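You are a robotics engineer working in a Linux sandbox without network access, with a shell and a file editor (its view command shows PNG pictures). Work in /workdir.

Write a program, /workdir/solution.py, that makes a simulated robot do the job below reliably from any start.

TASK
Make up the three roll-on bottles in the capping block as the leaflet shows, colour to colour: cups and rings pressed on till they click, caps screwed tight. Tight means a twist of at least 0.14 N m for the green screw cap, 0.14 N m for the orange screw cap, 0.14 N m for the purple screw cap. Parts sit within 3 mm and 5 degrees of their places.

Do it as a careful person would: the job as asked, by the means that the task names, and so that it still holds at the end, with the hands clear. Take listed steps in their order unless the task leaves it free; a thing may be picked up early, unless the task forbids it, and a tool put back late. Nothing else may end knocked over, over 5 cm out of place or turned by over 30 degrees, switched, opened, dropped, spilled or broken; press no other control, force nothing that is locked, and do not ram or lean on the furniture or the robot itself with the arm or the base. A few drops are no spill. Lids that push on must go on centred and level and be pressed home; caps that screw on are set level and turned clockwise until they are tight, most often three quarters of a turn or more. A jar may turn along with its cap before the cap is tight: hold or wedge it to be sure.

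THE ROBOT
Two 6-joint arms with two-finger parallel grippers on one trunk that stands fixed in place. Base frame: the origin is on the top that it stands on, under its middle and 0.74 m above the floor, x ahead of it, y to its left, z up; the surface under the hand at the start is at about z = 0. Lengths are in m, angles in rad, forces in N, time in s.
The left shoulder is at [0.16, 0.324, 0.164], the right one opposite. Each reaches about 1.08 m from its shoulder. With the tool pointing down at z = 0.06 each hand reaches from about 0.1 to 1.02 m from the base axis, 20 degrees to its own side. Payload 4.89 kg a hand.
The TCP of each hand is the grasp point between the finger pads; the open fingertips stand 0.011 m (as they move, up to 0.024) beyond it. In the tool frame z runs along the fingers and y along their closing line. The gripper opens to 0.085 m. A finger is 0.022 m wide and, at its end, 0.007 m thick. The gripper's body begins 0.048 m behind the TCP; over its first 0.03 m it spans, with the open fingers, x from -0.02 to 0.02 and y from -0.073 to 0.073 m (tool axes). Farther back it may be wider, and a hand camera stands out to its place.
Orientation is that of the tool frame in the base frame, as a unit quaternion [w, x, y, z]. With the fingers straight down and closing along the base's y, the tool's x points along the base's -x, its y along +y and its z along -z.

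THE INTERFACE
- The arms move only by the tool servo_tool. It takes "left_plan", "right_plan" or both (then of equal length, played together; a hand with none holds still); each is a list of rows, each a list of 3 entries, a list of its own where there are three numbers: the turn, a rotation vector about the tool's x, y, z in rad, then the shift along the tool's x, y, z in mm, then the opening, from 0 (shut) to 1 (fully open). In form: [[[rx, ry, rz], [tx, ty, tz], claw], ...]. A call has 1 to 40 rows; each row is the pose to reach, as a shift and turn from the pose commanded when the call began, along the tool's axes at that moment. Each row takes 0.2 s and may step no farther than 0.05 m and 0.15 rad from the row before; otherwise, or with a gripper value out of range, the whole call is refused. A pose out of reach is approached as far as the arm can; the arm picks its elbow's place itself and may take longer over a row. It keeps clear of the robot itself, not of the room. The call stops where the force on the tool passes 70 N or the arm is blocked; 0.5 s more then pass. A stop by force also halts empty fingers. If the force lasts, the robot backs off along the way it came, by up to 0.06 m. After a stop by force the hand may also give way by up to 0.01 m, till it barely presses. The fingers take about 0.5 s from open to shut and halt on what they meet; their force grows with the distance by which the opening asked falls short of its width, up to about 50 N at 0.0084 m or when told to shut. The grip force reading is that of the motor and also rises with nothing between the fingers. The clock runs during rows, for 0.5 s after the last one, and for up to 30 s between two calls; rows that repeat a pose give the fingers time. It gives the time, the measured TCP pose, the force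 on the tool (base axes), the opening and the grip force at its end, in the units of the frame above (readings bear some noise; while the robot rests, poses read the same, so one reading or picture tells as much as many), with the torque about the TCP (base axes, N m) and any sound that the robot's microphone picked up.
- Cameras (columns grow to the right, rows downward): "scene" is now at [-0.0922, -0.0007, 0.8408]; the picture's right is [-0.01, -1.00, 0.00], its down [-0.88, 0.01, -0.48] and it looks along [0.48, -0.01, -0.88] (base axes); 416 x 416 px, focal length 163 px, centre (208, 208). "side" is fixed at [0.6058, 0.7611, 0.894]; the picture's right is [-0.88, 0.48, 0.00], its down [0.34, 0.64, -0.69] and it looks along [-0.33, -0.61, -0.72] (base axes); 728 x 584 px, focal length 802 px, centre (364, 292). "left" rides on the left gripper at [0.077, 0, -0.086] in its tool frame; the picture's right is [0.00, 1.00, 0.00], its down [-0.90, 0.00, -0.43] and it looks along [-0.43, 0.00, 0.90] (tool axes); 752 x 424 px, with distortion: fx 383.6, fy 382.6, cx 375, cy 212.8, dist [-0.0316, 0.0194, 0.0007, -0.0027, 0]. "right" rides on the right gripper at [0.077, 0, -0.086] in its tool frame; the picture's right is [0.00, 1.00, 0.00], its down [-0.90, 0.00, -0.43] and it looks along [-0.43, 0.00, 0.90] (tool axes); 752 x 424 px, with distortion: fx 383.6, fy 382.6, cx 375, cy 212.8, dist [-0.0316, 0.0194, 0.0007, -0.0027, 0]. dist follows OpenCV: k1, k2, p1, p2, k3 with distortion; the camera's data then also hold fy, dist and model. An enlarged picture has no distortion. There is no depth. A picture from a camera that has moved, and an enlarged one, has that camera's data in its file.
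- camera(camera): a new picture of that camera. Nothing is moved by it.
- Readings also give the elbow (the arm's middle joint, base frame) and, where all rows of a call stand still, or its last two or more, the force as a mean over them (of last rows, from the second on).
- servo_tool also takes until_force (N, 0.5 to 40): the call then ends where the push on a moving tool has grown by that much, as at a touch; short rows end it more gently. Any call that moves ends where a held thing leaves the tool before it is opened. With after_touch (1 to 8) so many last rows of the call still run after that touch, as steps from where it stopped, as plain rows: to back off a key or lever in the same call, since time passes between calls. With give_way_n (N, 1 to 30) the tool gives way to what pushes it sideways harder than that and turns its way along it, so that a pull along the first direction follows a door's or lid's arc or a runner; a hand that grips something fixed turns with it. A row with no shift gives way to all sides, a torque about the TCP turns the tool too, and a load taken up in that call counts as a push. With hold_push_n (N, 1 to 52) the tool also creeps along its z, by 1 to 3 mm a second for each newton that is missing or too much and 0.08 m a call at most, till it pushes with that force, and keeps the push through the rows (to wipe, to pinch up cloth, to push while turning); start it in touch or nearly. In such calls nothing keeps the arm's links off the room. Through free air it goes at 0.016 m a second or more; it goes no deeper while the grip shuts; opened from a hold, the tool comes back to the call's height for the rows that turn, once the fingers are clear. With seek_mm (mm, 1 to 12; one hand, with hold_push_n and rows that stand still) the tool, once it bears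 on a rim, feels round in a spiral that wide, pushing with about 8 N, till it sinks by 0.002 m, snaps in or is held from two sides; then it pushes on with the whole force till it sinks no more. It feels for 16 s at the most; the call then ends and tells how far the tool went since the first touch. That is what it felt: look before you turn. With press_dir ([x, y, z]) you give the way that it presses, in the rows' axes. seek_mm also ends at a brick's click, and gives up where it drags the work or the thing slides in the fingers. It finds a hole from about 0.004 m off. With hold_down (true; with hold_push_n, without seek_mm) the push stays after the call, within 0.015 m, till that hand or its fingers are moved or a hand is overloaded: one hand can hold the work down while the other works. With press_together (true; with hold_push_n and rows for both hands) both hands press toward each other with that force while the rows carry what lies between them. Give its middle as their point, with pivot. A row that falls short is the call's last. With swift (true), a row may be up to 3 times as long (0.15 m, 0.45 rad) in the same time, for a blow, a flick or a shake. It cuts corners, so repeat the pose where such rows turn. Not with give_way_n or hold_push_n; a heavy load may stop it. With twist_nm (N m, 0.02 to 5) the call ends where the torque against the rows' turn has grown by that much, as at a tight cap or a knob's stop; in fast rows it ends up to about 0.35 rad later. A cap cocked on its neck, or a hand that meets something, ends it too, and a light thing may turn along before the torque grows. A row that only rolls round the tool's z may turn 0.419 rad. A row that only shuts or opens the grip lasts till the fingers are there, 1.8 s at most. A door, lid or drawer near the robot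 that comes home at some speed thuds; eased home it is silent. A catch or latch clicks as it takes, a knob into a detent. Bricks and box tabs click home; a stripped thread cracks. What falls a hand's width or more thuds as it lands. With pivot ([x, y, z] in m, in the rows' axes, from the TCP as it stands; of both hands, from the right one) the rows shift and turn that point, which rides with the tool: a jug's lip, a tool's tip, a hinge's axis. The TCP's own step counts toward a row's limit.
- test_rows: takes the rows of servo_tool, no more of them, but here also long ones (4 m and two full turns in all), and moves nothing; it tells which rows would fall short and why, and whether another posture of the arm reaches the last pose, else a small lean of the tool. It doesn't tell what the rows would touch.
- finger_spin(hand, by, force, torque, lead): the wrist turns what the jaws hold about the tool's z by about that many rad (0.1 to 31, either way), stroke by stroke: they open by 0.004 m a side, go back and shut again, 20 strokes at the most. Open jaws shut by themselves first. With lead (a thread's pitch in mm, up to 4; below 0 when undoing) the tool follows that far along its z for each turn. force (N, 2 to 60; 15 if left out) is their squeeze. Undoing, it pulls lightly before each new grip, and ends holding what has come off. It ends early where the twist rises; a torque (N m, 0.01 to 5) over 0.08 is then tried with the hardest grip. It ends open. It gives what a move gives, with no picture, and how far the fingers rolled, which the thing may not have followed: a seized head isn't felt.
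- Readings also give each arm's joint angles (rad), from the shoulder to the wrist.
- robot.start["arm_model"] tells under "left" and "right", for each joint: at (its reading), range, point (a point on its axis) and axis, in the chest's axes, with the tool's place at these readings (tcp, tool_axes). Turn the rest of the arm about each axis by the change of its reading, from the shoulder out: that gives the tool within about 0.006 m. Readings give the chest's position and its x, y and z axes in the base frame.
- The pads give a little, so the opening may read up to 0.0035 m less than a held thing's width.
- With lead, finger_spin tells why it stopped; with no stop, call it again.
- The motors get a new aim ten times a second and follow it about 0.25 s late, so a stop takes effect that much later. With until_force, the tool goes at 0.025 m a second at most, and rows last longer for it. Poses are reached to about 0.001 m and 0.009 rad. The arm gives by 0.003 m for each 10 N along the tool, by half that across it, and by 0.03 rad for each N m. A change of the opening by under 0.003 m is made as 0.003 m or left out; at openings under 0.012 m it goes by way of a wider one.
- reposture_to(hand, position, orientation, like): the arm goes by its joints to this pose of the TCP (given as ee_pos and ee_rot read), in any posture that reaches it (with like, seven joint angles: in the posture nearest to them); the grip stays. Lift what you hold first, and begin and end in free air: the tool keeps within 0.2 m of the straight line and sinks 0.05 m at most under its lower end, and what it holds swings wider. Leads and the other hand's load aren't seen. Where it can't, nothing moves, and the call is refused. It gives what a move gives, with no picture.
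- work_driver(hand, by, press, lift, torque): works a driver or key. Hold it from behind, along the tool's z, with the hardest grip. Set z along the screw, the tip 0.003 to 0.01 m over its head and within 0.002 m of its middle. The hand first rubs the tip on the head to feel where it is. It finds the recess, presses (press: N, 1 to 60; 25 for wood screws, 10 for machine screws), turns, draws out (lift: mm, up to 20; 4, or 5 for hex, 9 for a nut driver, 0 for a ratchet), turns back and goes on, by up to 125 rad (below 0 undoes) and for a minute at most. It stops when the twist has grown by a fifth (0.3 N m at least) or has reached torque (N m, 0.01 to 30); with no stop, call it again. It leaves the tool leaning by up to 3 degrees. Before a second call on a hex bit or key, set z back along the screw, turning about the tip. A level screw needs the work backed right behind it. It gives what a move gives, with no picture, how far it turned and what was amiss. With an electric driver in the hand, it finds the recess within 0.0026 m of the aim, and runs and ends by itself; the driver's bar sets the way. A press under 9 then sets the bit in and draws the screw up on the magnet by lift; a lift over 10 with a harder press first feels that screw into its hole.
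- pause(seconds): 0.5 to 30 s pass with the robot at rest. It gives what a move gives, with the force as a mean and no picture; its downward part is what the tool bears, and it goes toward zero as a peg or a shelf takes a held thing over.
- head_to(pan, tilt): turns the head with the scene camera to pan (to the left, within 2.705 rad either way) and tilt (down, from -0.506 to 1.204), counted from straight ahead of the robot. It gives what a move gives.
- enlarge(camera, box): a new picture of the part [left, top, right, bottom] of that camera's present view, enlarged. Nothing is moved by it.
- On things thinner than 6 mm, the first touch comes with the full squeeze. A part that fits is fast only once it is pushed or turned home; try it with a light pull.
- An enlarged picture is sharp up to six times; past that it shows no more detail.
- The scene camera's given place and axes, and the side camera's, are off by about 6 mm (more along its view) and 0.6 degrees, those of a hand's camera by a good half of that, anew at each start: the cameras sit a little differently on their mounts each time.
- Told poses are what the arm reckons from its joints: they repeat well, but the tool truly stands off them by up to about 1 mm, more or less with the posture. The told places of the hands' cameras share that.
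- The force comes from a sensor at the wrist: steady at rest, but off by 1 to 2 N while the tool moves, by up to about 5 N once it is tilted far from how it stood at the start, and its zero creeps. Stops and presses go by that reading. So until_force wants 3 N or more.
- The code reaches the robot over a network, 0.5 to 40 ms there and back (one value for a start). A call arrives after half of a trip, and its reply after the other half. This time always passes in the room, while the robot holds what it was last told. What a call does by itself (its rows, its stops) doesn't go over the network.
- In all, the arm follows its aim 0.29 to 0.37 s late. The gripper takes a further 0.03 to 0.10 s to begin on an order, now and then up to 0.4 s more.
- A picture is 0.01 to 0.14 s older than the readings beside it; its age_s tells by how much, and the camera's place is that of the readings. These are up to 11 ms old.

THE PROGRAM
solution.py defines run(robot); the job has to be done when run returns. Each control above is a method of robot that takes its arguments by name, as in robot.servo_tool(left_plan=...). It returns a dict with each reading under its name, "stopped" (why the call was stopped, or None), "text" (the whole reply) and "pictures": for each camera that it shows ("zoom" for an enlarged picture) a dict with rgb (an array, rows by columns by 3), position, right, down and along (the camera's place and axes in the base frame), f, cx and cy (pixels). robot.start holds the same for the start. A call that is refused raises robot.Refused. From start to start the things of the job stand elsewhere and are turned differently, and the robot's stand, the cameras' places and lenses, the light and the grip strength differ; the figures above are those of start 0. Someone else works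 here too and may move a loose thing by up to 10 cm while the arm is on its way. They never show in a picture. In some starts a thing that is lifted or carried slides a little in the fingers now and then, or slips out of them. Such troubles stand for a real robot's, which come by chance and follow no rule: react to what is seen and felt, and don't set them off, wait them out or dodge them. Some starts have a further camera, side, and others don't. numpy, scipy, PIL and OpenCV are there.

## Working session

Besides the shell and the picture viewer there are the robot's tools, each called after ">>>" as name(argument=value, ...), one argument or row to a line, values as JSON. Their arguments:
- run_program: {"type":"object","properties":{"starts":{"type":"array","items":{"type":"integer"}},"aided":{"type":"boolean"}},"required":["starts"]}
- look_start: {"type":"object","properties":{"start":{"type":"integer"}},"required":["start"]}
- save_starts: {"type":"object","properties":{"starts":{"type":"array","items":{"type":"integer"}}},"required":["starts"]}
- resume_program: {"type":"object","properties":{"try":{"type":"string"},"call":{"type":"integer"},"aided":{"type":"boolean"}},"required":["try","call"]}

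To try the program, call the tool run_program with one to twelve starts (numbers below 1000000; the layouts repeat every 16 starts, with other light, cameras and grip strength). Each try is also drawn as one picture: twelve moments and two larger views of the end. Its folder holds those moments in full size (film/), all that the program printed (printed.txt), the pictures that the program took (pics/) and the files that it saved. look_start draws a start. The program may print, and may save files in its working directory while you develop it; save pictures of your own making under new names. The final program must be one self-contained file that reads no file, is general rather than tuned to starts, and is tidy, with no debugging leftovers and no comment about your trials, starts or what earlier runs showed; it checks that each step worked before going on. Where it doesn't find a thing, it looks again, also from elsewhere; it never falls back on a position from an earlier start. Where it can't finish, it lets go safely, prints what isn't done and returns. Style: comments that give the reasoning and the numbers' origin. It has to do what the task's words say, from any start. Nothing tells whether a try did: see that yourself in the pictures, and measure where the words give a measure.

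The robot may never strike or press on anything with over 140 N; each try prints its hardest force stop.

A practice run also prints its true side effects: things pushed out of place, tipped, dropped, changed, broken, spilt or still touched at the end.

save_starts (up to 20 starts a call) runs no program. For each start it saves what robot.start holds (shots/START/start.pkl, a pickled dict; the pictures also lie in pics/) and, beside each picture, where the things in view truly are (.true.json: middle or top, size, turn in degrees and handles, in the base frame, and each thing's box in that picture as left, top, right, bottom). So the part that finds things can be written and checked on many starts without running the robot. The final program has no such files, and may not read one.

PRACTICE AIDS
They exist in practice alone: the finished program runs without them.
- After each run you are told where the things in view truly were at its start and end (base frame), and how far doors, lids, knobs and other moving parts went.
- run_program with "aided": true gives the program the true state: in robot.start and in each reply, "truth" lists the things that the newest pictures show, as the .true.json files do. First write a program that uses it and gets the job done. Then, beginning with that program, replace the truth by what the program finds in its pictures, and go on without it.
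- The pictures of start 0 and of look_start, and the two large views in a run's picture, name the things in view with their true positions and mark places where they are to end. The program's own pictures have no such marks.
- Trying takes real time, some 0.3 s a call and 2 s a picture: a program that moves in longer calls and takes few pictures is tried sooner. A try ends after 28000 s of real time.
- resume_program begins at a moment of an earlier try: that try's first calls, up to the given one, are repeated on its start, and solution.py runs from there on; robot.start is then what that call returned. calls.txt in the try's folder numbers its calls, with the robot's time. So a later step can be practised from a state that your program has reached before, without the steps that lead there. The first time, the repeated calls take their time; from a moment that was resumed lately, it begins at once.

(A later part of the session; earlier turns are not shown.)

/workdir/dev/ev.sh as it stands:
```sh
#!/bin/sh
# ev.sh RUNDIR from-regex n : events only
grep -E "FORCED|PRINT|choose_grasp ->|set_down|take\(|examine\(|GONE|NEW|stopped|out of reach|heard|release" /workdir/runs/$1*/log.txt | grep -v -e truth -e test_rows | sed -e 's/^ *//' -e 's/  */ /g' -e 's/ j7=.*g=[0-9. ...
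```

>>> run_program(
  starts=[64,65,67,70,74,77],
  aided=true,
)

```text
start 64: the program ran to its end; ended at 1542 s after 570 calls; force stops 0; side effects: none; picture: runs/023_start64/film.png
truly, at the start (base frame, m): green roll-on bottle middle [0.419, 0.235, 0.048], turned -92.0 degrees; roller ball middle [0.266, 0.348, 0.022], turned 170.0 degrees; orange roll-on bottle middle [0.405, 0.152, 0.048], turned -111.0 degrees; roller ball middle [0.252, 0.264, 0.022], turned 170.0 degrees; purple roll-on bottle middle [0.434, 0.319, 0.048], turned -96.0 degrees; roller ball middle [0.237, 0.181, 0.022], turned 170.0 degrees; green ball cup middle [0.321, 0.166, 0.018], turned -100.0 degrees; green snap ring middle [0.309, -0.415, 0.014], turned -88.0 degrees; green screw cap middle [0.416, -0.327, 0.03], turned -88.0 degrees; orange ball cup middle [0.35, 0.334, 0.018], turned -100.0 degrees; orange snap ring middle [0.303, -0.245, 0.014], turned -88.0 degrees; orange screw cap middle [0.418, -0.412, 0.03], turned -88.0 degrees; purple ball cup middle [0.336, 0.25, 0.018], turned -100.0 degrees; purple snap ring middle [0.306, -0.33, 0.014], turned -88.0 degrees; purple screw cap middle [0.413, -0.242, 0.03], turned -88.0 degrees; capping block middle [0.345, -0.05, 0.018], turned -90.0 degrees
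truly, at the end (base frame, m): green roll-on bottle middle [0.345, 0.027, 0.054], turned 90.0 degrees; roller ball middle [0.345, 0.027, 0.105], turned 171.0 degrees; orange roll-on bottle middle [0.345, -0.049, 0.054], turned -90.0 degrees; roller ball middle [0.345, -0.049, 0.105], turned 177.0 degrees; purple roll-on bottle middle [0.345, -0.128, 0.054], turned -90.0 degrees; green ball cup middle [0.345, 0.027, 0.095], turned -100.0 degrees; green snap ring middle [0.495, -0.025, 0.006], turned 64.0 degrees; green screw cap middle [0.416, -0.327, 0.03], turned -88.0 degrees; orange ball cup middle [0.345, -0.049, 0.095], turned -102.0 degrees; orange snap ring middle [0.345, -0.049, 0.105], turned -89.0 degrees; orange screw cap middle [0.345, -0.049, 0.102], turned -161.0 degrees; purple ball cup middle [0.345, -0.128, 0.095], turned -100.0 degrees; purple snap ring middle [0.345, -0.128, 0.105], turned -178.0 degrees; purple screw cap middle [0.345, -0.128, 0.102], turned -82.0 degrees; capping block middle [0.345, -0.05, 0.018], turned -90.0 degrees; parts board middle [0.366, -0.328, 0.004], turned -88.0 degrees
green ring: it is out of reach
green: not done: ring, cap
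orange: done
purple: done

start 65: the program ran to its end; ended at 981 s after 368 calls; force stops 0; side effects: none; picture: runs/023_start65/film.png
truly, at the start (base frame, m): green roll-on bottle middle [0.391, 0.284, 0.048], turned -69.0 degrees; roller ball middle [0.206, 0.328, 0.022], turned -167.0 degrees; orange roll-on bottle middle [0.41, 0.201, 0.048], turned -88.0 degrees; roller ball middle [0.226, 0.245, 0.022], turned -167.0 degrees; purple roll-on bottle middle [0.372, 0.367, 0.048], turned -73.0 degrees; roller ball middle [0.245, 0.163, 0.022], turned -167.0 degrees; green ball cup middle [0.327, 0.182, 0.018], turned -77.0 degrees; green snap ring middle [0.302, -0.433, 0.014], turned -89.0 degrees; green screw cap middle [0.411, -0.347, 0.03], turned -89.0 degrees; orange ball cup middle [0.289, 0.347, 0.018], turned -77.0 degrees; orange snap ring middle [0.3, -0.263, 0.014], turned -89.0 degrees; orange screw cap middle [0.412, -0.432, 0.03], turned -89.0 degrees; purple ball cup middle [0.308, 0.265, 0.018], turned -77.0 degrees; purple snap ring middle [0.301, -0.348, 0.014], turned -89.0 degrees; purple screw cap middle [0.41, -0.262, 0.03], turned -89.0 degrees; leaflet middle [0.605, 0.095, 0.133], turned -93.0 degrees
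truly, at the end (base frame, m): green roll-on bottle middle [0.345, 0.027, 0.054], turned -90.0 degrees; roller ball middle [0.206, 0.328, 0.022], turned -167.0 degrees; orange roll-on bottle middle [0.475, 0.065, 0.017], turned -4.0 degrees; roller ball middle [0.226, 0.246, 0.022], turned -167.0 degrees; purple roll-on bottle middle [0.376, 0.109, 0.017], turned -114.0 degrees; roller ball middle [0.345, 0.027, 0.105], turned -142.0 degrees; green ball cup middle [0.345, 0.027, 0.095], turned -89.0 degrees; green screw cap middle [0.345, 0.027, 0.102], turned -147.0 degrees; orange ball cup middle [0.289, 0.347, 0.018], turned -77.0 degrees; orange snap ring middle [0.3, -0.263, 0.014], turned -89.0 degrees; orange screw cap middle [0.412, -0.432, 0.03], turned -89.0 degrees; purple ball cup middle [0.308, 0.265, 0.018], turned -77.0 degrees; purple snap ring middle [0.301, -0.348, 0.014], turned -89.0 degrees; purple screw cap middle [0.41, -0.262, 0.03], turned -89.0 degrees; capping block middle [0.345, -0.05, 0.018], turned -90.0 degrees; leaflet middle [0.605, 0.095, 0.133], turned -93.0 degrees
orange bottle: it is out of reach
green bottle: how it lies can't be made out
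green bottle: it isn't where it was
green bottle: it doesn't sit in the fingers as it should
purple bottle: the fingers meet something
green: done
orange: not done: bottle, cup, ball, ring, cap
purple: not done: bottle, cup, ball, ring, cap

start 67: the program ran to its end; ended at 1619 s after 639 calls; force stops 0; side effects: none; picture: runs/023_start67/film.png
truly, at the start (base frame, m): green roll-on bottle middle [0.413, 0.321, 0.048], turned -82.0 degrees; roller ball middle [0.244, 0.407, 0.022], turned 180.0 degrees; orange roll-on bottle middle [0.413, 0.236, 0.048], turned -101.0 degrees; roller ball middle [0.243, 0.322, 0.022], turned 180.0 degrees; purple roll-on bottle middle [0.414, 0.406, 0.048], turned -86.0 degrees; roller ball middle [0.243, 0.237, 0.022], turned 180.0 degrees; green ball cup middle [0.328, 0.237, 0.018], turned -90.0 degrees; green snap ring middle [0.28, -0.398, 0.014], turned -82.0 degrees; green screw cap middle [0.378, -0.299, 0.03], turned -82.0 degrees; orange ball cup middle [0.329, 0.407, 0.018], turned -90.0 degrees; orange snap ring middle [0.257, -0.23, 0.014], turned -82.0 degrees; orange screw cap middle [0.389, -0.383, 0.03], turned -82.0 degrees; purple ball cup middle [0.328, 0.322, 0.018], turned -90.0 degrees; purple snap ring middle [0.269, -0.314, 0.014], turned -82.0 degrees; purple screw cap middle [0.366, -0.215, 0.03], turned -82.0 degrees; capping block middle [0.345, 0.0, 0.018], turned -90.0 degrees
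truly, at the end (base frame, m): green roll-on bottle middle [0.346, 0.078, 0.054], turned 90.0 degrees; roller ball middle [0.244, 0.405, 0.022], turned 179.0 degrees; orange roll-on bottle middle [0.345, 0.0, 0.054], turned 89.0 degrees; roller ball middle [0.346, 0.078, 0.105], turned -118.0 degrees; purple roll-on bottle middle [0.345, -0.077, 0.054], turned -90.0 degrees; roller ball middle [0.345, -0.077, 0.105], turned -172.0 degrees; green ball cup middle [0.346, 0.078, 0.095], turned -86.0 degrees; green snap ring middle [0.346, 0.078, 0.105], turned -157.0 degrees; green screw cap middle [0.346, 0.078, 0.102], turned -138.0 degrees; orange ball cup middle [0.325, 0.139, 0.014], turned 122.0 degrees; orange snap ring middle [0.256, -0.23, 0.014], turned -83.0 degrees; orange screw cap middle [0.389, -0.383, 0.03], turned -82.0 degrees; purple ball cup middle [0.345, -0.077, 0.095], turned -91.0 degrees; purple snap ring middle [0.345, -0.077, 0.105], turned 41.0 degrees; purple screw cap middle [0.345, -0.077, 0.102], turned 103.0 degrees; capping block middle [0.345, 0.0, 0.018], turned -90.0 degrees
orange bottle: it has slipped out of the fingers
orange cup: the fingers meet something
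green cup: it has been moved
green: done
orange: not done: cup, ball, ring, cap
purple: done

start 70: the program ran to its end; ended at 1738 s after 672 calls; force stops 0; side effects: none; picture: runs/023_start70/film.png
truly, at the start (base frame, m): green roll-on bottle middle [0.414, 0.251, 0.048], turned -87.0 degrees; roller ball middle [0.252, 0.35, 0.022], turned 175.0 degrees; orange roll-on bottle middle [0.407, 0.167, 0.048], turned -106.0 degrees; roller ball middle [0.245, 0.265, 0.022], turned 175.0 degrees; purple roll-on bottle middle [0.421, 0.336, 0.048], turned -91.0 degrees; roller ball middle [0.238, 0.18, 0.022], turned 175.0 degrees; green ball cup middle [0.323, 0.174, 0.018], turned -95.0 degrees; green snap ring middle [0.304, -0.418, 0.014], turned -94.0 degrees; green screw cap middle [0.419, -0.34, 0.03], turned -94.0 degrees; orange ball cup middle [0.337, 0.343, 0.018], turned -95.0 degrees; orange snap ring middle [0.315, -0.248, 0.014], turned -94.0 degrees; orange screw cap middle [0.413, -0.425, 0.03], turned -94.0 degrees; purple ball cup middle [0.33, 0.258, 0.018], turned -95.0 degrees; purple snap ring middle [0.309, -0.333, 0.014], turned -94.0 degrees; purple screw cap middle [0.425, -0.255, 0.03], turned -94.0 degrees; capping block middle [0.345, -0.05, 0.018], turned -90.0 degrees
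truly, at the end (base frame, m): green roll-on bottle middle [0.345, 0.027, 0.054], turned 90.0 degrees; roller ball middle [0.345, 0.027, 0.105], turned 175.0 degrees; orange roll-on bottle middle [0.345, -0.05, 0.054], turned -90.0 degrees; roller ball middle [0.345, -0.05, 0.105], turned -157.0 degrees; purple roll-on bottle middle [0.345, -0.128, 0.054], turned -90.0 degrees; green ball cup middle [0.345, 0.027, 0.095], turned -95.0 degrees; green snap ring middle [0.345, 0.027, 0.105], turned -168.0 degrees; green screw cap middle [0.345, 0.027, 0.102], turned -92.0 degrees; orange ball cup middle [0.345, -0.05, 0.095], turned -76.0 degrees; orange snap ring middle [0.345, -0.05, 0.105], turned -170.0 degrees; orange screw cap middle [0.345, -0.05, 0.102], turned -165.0 degrees; purple ball cup middle [0.345, -0.128, 0.095], turned -95.0 degrees; purple snap ring middle [0.345, -0.128, 0.105], turned -139.0 degrees; purple screw cap middle [0.345, -0.128, 0.102], turned -89.0 degrees; capping block middle [0.345, -0.05, 0.018], turned -90.0 degrees; parts board middle [0.37, -0.335, 0.004], turned -94.0 degrees
green: done
orange: done
purple: done

start 74: the program ran to its end; ended at 1863 s after 737 calls; force stops 0; side effects: none; picture: runs/023_start74/film.png
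truly, at the start (base frame, m): green roll-on bottle middle [0.442, 0.172, 0.048], turned -85.0 degrees; roller ball middle [0.277, 0.266, 0.022], turned 177.0 degrees; orange roll-on bottle middle [0.438, 0.087, 0.048], turned -104.0 degrees; roller ball middle [0.273, 0.181, 0.022], turned 177.0 degrees; purple roll-on bottle middle [0.447, 0.257, 0.048], turned -89.0 degrees; roller ball middle [0.268, 0.096, 0.022], turned 177.0 degrees; green ball cup middle [0.353, 0.092, 0.018], turned -93.0 degrees; green snap ring middle [0.28, -0.468, 0.014], turned -87.0 degrees; green screw cap middle [0.385, -0.377, 0.03], turned -87.0 degrees; orange ball cup middle [0.362, 0.261, 0.018], turned -93.0 degrees; orange snap ring middle [0.27, -0.299, 0.014], turned -87.0 degrees; orange screw cap middle [0.39, -0.462, 0.03], turned -87.0 degrees; purple ball cup middle [0.357, 0.176, 0.018], turned -93.0 degrees; purple snap ring middle [0.275, -0.383, 0.014], turned -87.0 degrees; purple screw cap middle [0.38, -0.293, 0.03], turned -87.0 degrees; leaflet middle [0.609, 0.004, 0.133], turned -88.0 degrees
truly, at the end (base frame, m): green roll-on bottle middle [0.345, -0.022, 0.054], turned -90.0 degrees; roller ball middle [0.345, -0.022, 0.105], turned 176.0 degrees; orange roll-on bottle middle [0.345, -0.101, 0.054], turned -90.0 degrees; roller ball middle [0.345, -0.101, 0.105], turned -172.0 degrees; purple roll-on bottle middle [0.345, -0.179, 0.054], turned -90.0 degrees; roller ball middle [0.345, -0.179, 0.105], turned -179.0 degrees; green ball cup middle [0.345, -0.022, 0.095], turned -32.0 degrees; green snap ring middle [0.345, -0.022, 0.105], turned -28.0 degrees; green screw cap middle [0.732, -0.288, 0.018], turned 0.0 degrees; orange ball cup middle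 [0.345, -0.101, 0.095], turned -93.0 degrees; orange snap ring middle [0.345, -0.101, 0.105], turned -41.0 degrees; orange screw cap middle [0.345, -0.101, 0.102], turned -162.0 degrees; purple ball cup middle [0.345, -0.179, 0.095], turned -93.0 degrees; purple snap ring middle [0.345, -0.179, 0.105], turned -132.0 degrees; purple screw cap middle [0.345, -0.179, 0.102], turned -86.0 degrees; capping block middle [0.345, -0.1, 0.018], turned -90.0 degrees
green ring: it isn't where it was
green ring: the right hand doesn't get there: it is out of reach
orange ring: the fingers meet something
green cap: it isn't to be seen
green: not done: cap
orange: done
purple: done

start 77: the program ran to its end; ended at 1965 s after 698 calls; force stops 0; side effects: none; picture: runs/023_start77/film.png
truly, at the start (base frame, m): green roll-on bottle middle [0.439, 0.244, 0.048], turned -89.0 degrees; roller ball middle [0.28, 0.348, 0.022], turned 173.0 degrees; orange roll-on bottle middle [0.429, 0.16, 0.048], turned -108.0 degrees; roller ball middle [0.27, 0.264, 0.022], turned 173.0 degrees; purple roll-on bottle middle [0.449, 0.329, 0.048], turned -93.0 degrees; roller ball middle [0.26, 0.179, 0.022], turned 173.0 degrees; green ball cup middle [0.345, 0.169, 0.018], turned -97.0 degrees; green snap ring middle [0.336, -0.437, 0.014], turned -86.0 degrees; green screw cap middle [0.44, -0.344, 0.03], turned -86.0 degrees; orange ball cup middle [0.364, 0.338, 0.018], turned -97.0 degrees; orange snap ring middle [0.324, -0.267, 0.014], turned -86.0 degrees; orange screw cap middle [0.446, -0.429, 0.03], turned -86.0 degrees; purple ball cup middle [0.354, 0.254, 0.018], turned -97.0 degrees; purple snap ring middle [0.33, -0.352, 0.014], turned -86.0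 degrees; purple screw cap middle [0.433, -0.259, 0.03], turned -86.0 degrees; leaflet middle [0.61, 0.025, 0.133], turned -90.0 degrees
truly, at the end (base frame, m): green roll-on bottle middle [0.345, 0.027, 0.054], turned -91.0 degrees; roller ball middle [0.345, 0.027, 0.105], turned 161.0 degrees; orange roll-on bottle middle [0.345, -0.051, 0.054], turned -91.0 degrees; roller ball middle [0.345, -0.051, 0.105], turned 149.0 degrees; purple roll-on bottle middle [0.344, -0.129, 0.054], turned 90.0 degrees; roller ball middle [0.345, -0.129, 0.105], turned 177.0 degrees; green ball cup middle [0.345, 0.027, 0.095], turned -102.0 degrees; green snap ring middle [0.345, 0.027, 0.105], turned -162.0 degrees; green screw cap middle [0.345, 0.027, 0.102], turned 137.0 degrees; orange ball cup middle [0.345, -0.051, 0.095], turned -97.0 degrees; orange snap ring middle [0.345, -0.051, 0.105], turned -86.0 degrees; orange screw cap middle [0.345, -0.051, 0.102], turned -170.0 degrees; purple ball cup middle [0.345, -0.129, 0.095], turned 1.0 degrees; purple snap ring middle [0.345, -0.129, 0.105], turned -146.0 degrees; purple screw cap middle [0.345, -0.129, 0.102], turned -74.0 degrees; capping block middle [0.345, -0.05, 0.018], turned -90.0 degrees
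green: done
orange: done
purple: done
```

```bash
cd /workdir && grep -B4 -A14 "left the tool" runs/023_start67/log.txt | grep -v -e "truth [gp]" -e "truth ro" | sed -e 's/^ *//' -e 's/  */ /g' -e 's/j7=.*op=/op=/' | cut -c1-150 | head -20; echo ==65; sh dev/ev.sh 023_start65 "FORCED DROP bottle green" 24 | cut -c1-120; echo ==74; sh dev/ev.sh 023_start74 "FORCED DROP ring" 48 | grep -v -e release -e choose| cut -c1-150
```

```text
find view35 ['bottle'] -> fit([412.1 236.7 8.2] h=-11.3 lean=[-0. 0.] agree=0.76) moved [ 0.2 0.1 -0.1] [0.5s]
measure -> <orange bottle [412.1 236.7 8.2] h=-11.3 lean=[-0. 0.] mid=[412.1 236.7 48.2] tilt=0 s=1.20> [1.4s]
#36 l t=77/85 n=3 [411.7 236.8 77.1] h=-11 l=-0 op=44.8 g=16.1 
#37 l t=79/87 n=5 [411.9 236.4 96.8] h=-11 l=-0 op=44.8 g=16.3 
#38 l t=81/89 n=12 [432.9 75.7 119. ] h=-26 l=34 op=42.1 g=0.1 {'stopped': 'stopped in row 8 (left hand): the held thing left the tool; the commanded 
PRINT orange bottle: it has slipped out of the fingers
regroup()
#39 r t=83/91 n=0 [ 314.7 -259.9 490.6] h=-0 l=15 op=85.3 g=0.0 {'seconds': 2} 
#40 l t=85/92 n=3 [432.9 75.7 118.7] h=-26 l=34 op=52.1 g=0.1 
#41 l t=86/92 n=4 [433. 75.6 169.3] h=-26 l=34 op=52.1 g=0.1 
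#42 camera left
#42 truth orange roll-on bottle [0.446, 0.167, 0.023] yaw 154.0 tilt 90 z [-0.003, 0.049]
recognise view42 orange ['bottle'] -> [<orange bottle [428.9 131.4 23.4] h=155.0 lean=[ 79.7 -37.9] mid=[446. 167.5 22.2] tilt=92 s=0.71>] [30.7s]
NEW <orange bottle [428.9 131.4 23.4] h=155.0 lean=[ 79.7 -37.9] mid=[446. 167.5 22.2] tilt=92 s=0.71 ?>
take_in 30.8s
fit_part(bottle, orange)
fell_in_place(bottle, orange)
fell_in_place -> False [0.0s]
pick(bottle, orange)
==65
FORCED DROP bottle green u=0.29 odd=False [0.1 0.1]
PRINT green bottle: forced drop
NEW <green bottle [16.1 -2.8] mid=[385. 128.1 41.6] tilt=16 s=0.58 ?>
examine(left, <green bottle [16.1 -2.8] mid=[385. 128.1 41.6] tilt=16 s=0.58 ?>)
choose_grasp -> R(h=-0,lean=0) [13.9s]
NEW <green bottle [13. -8.3] mid=[387.5 126. 43.4] tilt=15 s=0.50 ?>
PRINT green bottle: how it lies can't be made out
NEW <green bottle [13.3 -1. ] mid=[383.2 126.2 42.4] tilt=13 s=0.86 ?>
examine(left, <green bottle [13.3 -1. ] mid=[383.2 126.2 42.4] tilt=13 s=0.86 ?>)
choose_grasp -> R(h=-0,lean=0) [10.2s]
NEW <green bottle [ 0. -0.] mid=[382.8 118.2 41.1] tilt=0 s=0.38 ?>
take(left, <green bottle [ 12. -10.8] mid=[389.1 125.9 42.5] tilt=16 s=0.34>)
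choose_grasp -> R(h=48,lean=0) [6.3s]
PRINT green bottle: it isn't where it was
NEW <green bottle [ 19.5 -10. ] mid=[386.2 128.8 44.5] tilt=22 s=0.51 ?>
examine(left, <green bottle [ 19.5 -10. ] mid=[386.2 128.8 44.5] tilt=22 s=0.51 ?>)
choose_grasp -> R(h=-0,lean=0) [9.9s]
NEW <green bottle [0. 0.] mid=[383.1 119.4 39.1] tilt=0 s=0.37 ?>
take(left, <green bottle [15.2 -9.1] mid=[385.6 127.4 46.6] tilt=18 s=0.34>)
choose_grasp -> R(h=47,lean=0) [5.5s]
PRINT green bottle: it isn't where it was
NEW <green bottle [ 20.4 -10.1] mid=[386.2 128.9 45.3] tilt=23 s=0.51 ?>
examine(left, <green bottle [ 20.4 -10.1] mid=[386.2 128.9 45.3] tilt=23 s=0.51 ?>)
choose_grasp -> R(h=-0,lean=0) [10.3s]
==74
FORCED DROP ring green u=0.47 odd=True [-35.9 17.8]
PRINT green ring: forced drop
NEW <green ring [0. 0.] mid=[ 295.9 -274.9 11.5] tilt=180 s=0.72 ?>
examine(right, <green ring [0. 0.] mid=[ 295.9 -274.9 11.5] tilt=180 s=0.72 ?>)
NEW <green ring [-0. 0.] mid=[ 296.9 -274.8 12.3] tilt=180 s=1.03 ?>
take(right, <green ring [ 0. -0.] mid=[ 297.1 -274.7 11.7] tilt=180 s=1.04>)
set_down(right, 0.001069)
#439 r t=1235/1999 n=23 [174.4 -29.7 24.2] h=75 l=-0 uf5 {row 16 (right hand): touch
examine(right, <green ring [ 0.2 -0.3] mid=[174.4 -30. 4.5] tilt=180 s=1.04 ?>)
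NEW <green ring [-0. -0.] mid=[174.2 -29.8 3.6] tilt=180 s=0.91 ?>
take(right, <green ring [-0. -0.] mid=[174.4 -29.7 3.3] tilt=180 s=0.88>)
set_down(right, -0.6092)
#464 r t=1285/2067 n=23 [214.8 -48. 27.9] h=105 l=-35 uf5 {row 16 (right hand): touch
examine(right, <green ring [-86.7 -23.1] mid=[209.9 -29.9 13.5] tilt=90 s=0.88 ?>)
NEW <green ring [86.9 22.5] mid=[207.8 -31.5 8.9] tilt=90 s=0.81 ?>
take(right, <green ring [84. 19.6] mid=[201.2 -32.5 22.9] tilt=86 s=0.88>)
PRINT green ring: it isn't where it was
NEW <green ring [84.7 22.4] mid=[205.9 -33.5 10.4] tilt=92 s=0.77 ?>
examine(right, <green ring [84.7 22.4] mid=[205.9 -33.5 10.4] tilt=92 s=0.77 ?>)
NEW <green ring [86.8 20.8] mid=[201.9 -31.9 20.5] tilt=89 s=0.66 ?>
take(right, <green ring [84.6 19.6] mid=[201.6 -32.6 18.5] tilt=93 s=0.92>)
#484 r t=1326/2113 n=25 [185.9 36.9 78.9] h=103 l=55 {'right ': 'row 23 (row 23: the arm would meet the other arm; short by 0.016 m and 0.0 rad)'}
PRINT green ring: the right hand doesn't get there: it is out of reach
take(right, <green ring [84.6 19.6] mid=[201.6 -32.6 18.5] tilt=93 s=0.92>)
set_down(right, 0.001413)
#500 r t=1360/2156 n=23 [209.4 -24. 25.9] h=-90 l=0 uf5 {row 16 (right hand): touch
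examine(right, <green ring [-89.5 -0. ] mid=[209.4 -30.8 14.2] tilt=90 s=0.92 ?>)
NEW <green ring [88.8 -1.3] mid=[214.1 -30.9 8.8] tilt=91 s=1.10 ?>
take(right, <green ring [89. -1.1] mid=[212.8 -30.9 11.9] tilt=91 s=1.01>)
set_down(right, -0.61)
#518 r t=1400/2202 n=23 [199. -36.6 27.5] h=30 l=-35 uf5 {row 16 (right hand): touch
examine(right, <green ring [ 0.2 -0.2] mid=[208.9 -30.9 5.3] tilt=0 s=1.01 ?>)
```

```bash
cd /workdir && wc -l dev/p*.py && ls keep runs 2>/dev/null | head -50; ls
```

```text
   730 dev/p1_b.py
   359 dev/p1_old.py
   637 dev/p1_v018.py
   728 dev/p1_vision.py
   206 dev/p2_arm.py
   149 dev/p2_v018.py
   688 dev/p3_job.py
   491 dev/p3_v018.py
    24 dev/p8_drop.py
    94 dev/p9_debug.py
  4106 total
keep:
v018.py
v020.py

runs:
002_start5
003_start0
004_start0
005_start0
005_start3
005_start6
006_start0
006_start1
006_start10
006_start3
007_start0
008_start0
009_start0
010_start0
011_start0
012_start0
013_start0
014_start0
015_start0
016_start0
016_start1
016_start2
016_start3
017_start0
018_start1
018_start10
018_start11
018_start12
018_start13
018_start14
018_start4
018_start5
018_start6
018_start7
018_start8
018_start9
019_start16
019_start17
019_start19
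019_start22
019_start23
019_start25
019_start27
019_start28
020_start35
dev
keep
pics
runs
shots
solution.py
start0
view
```

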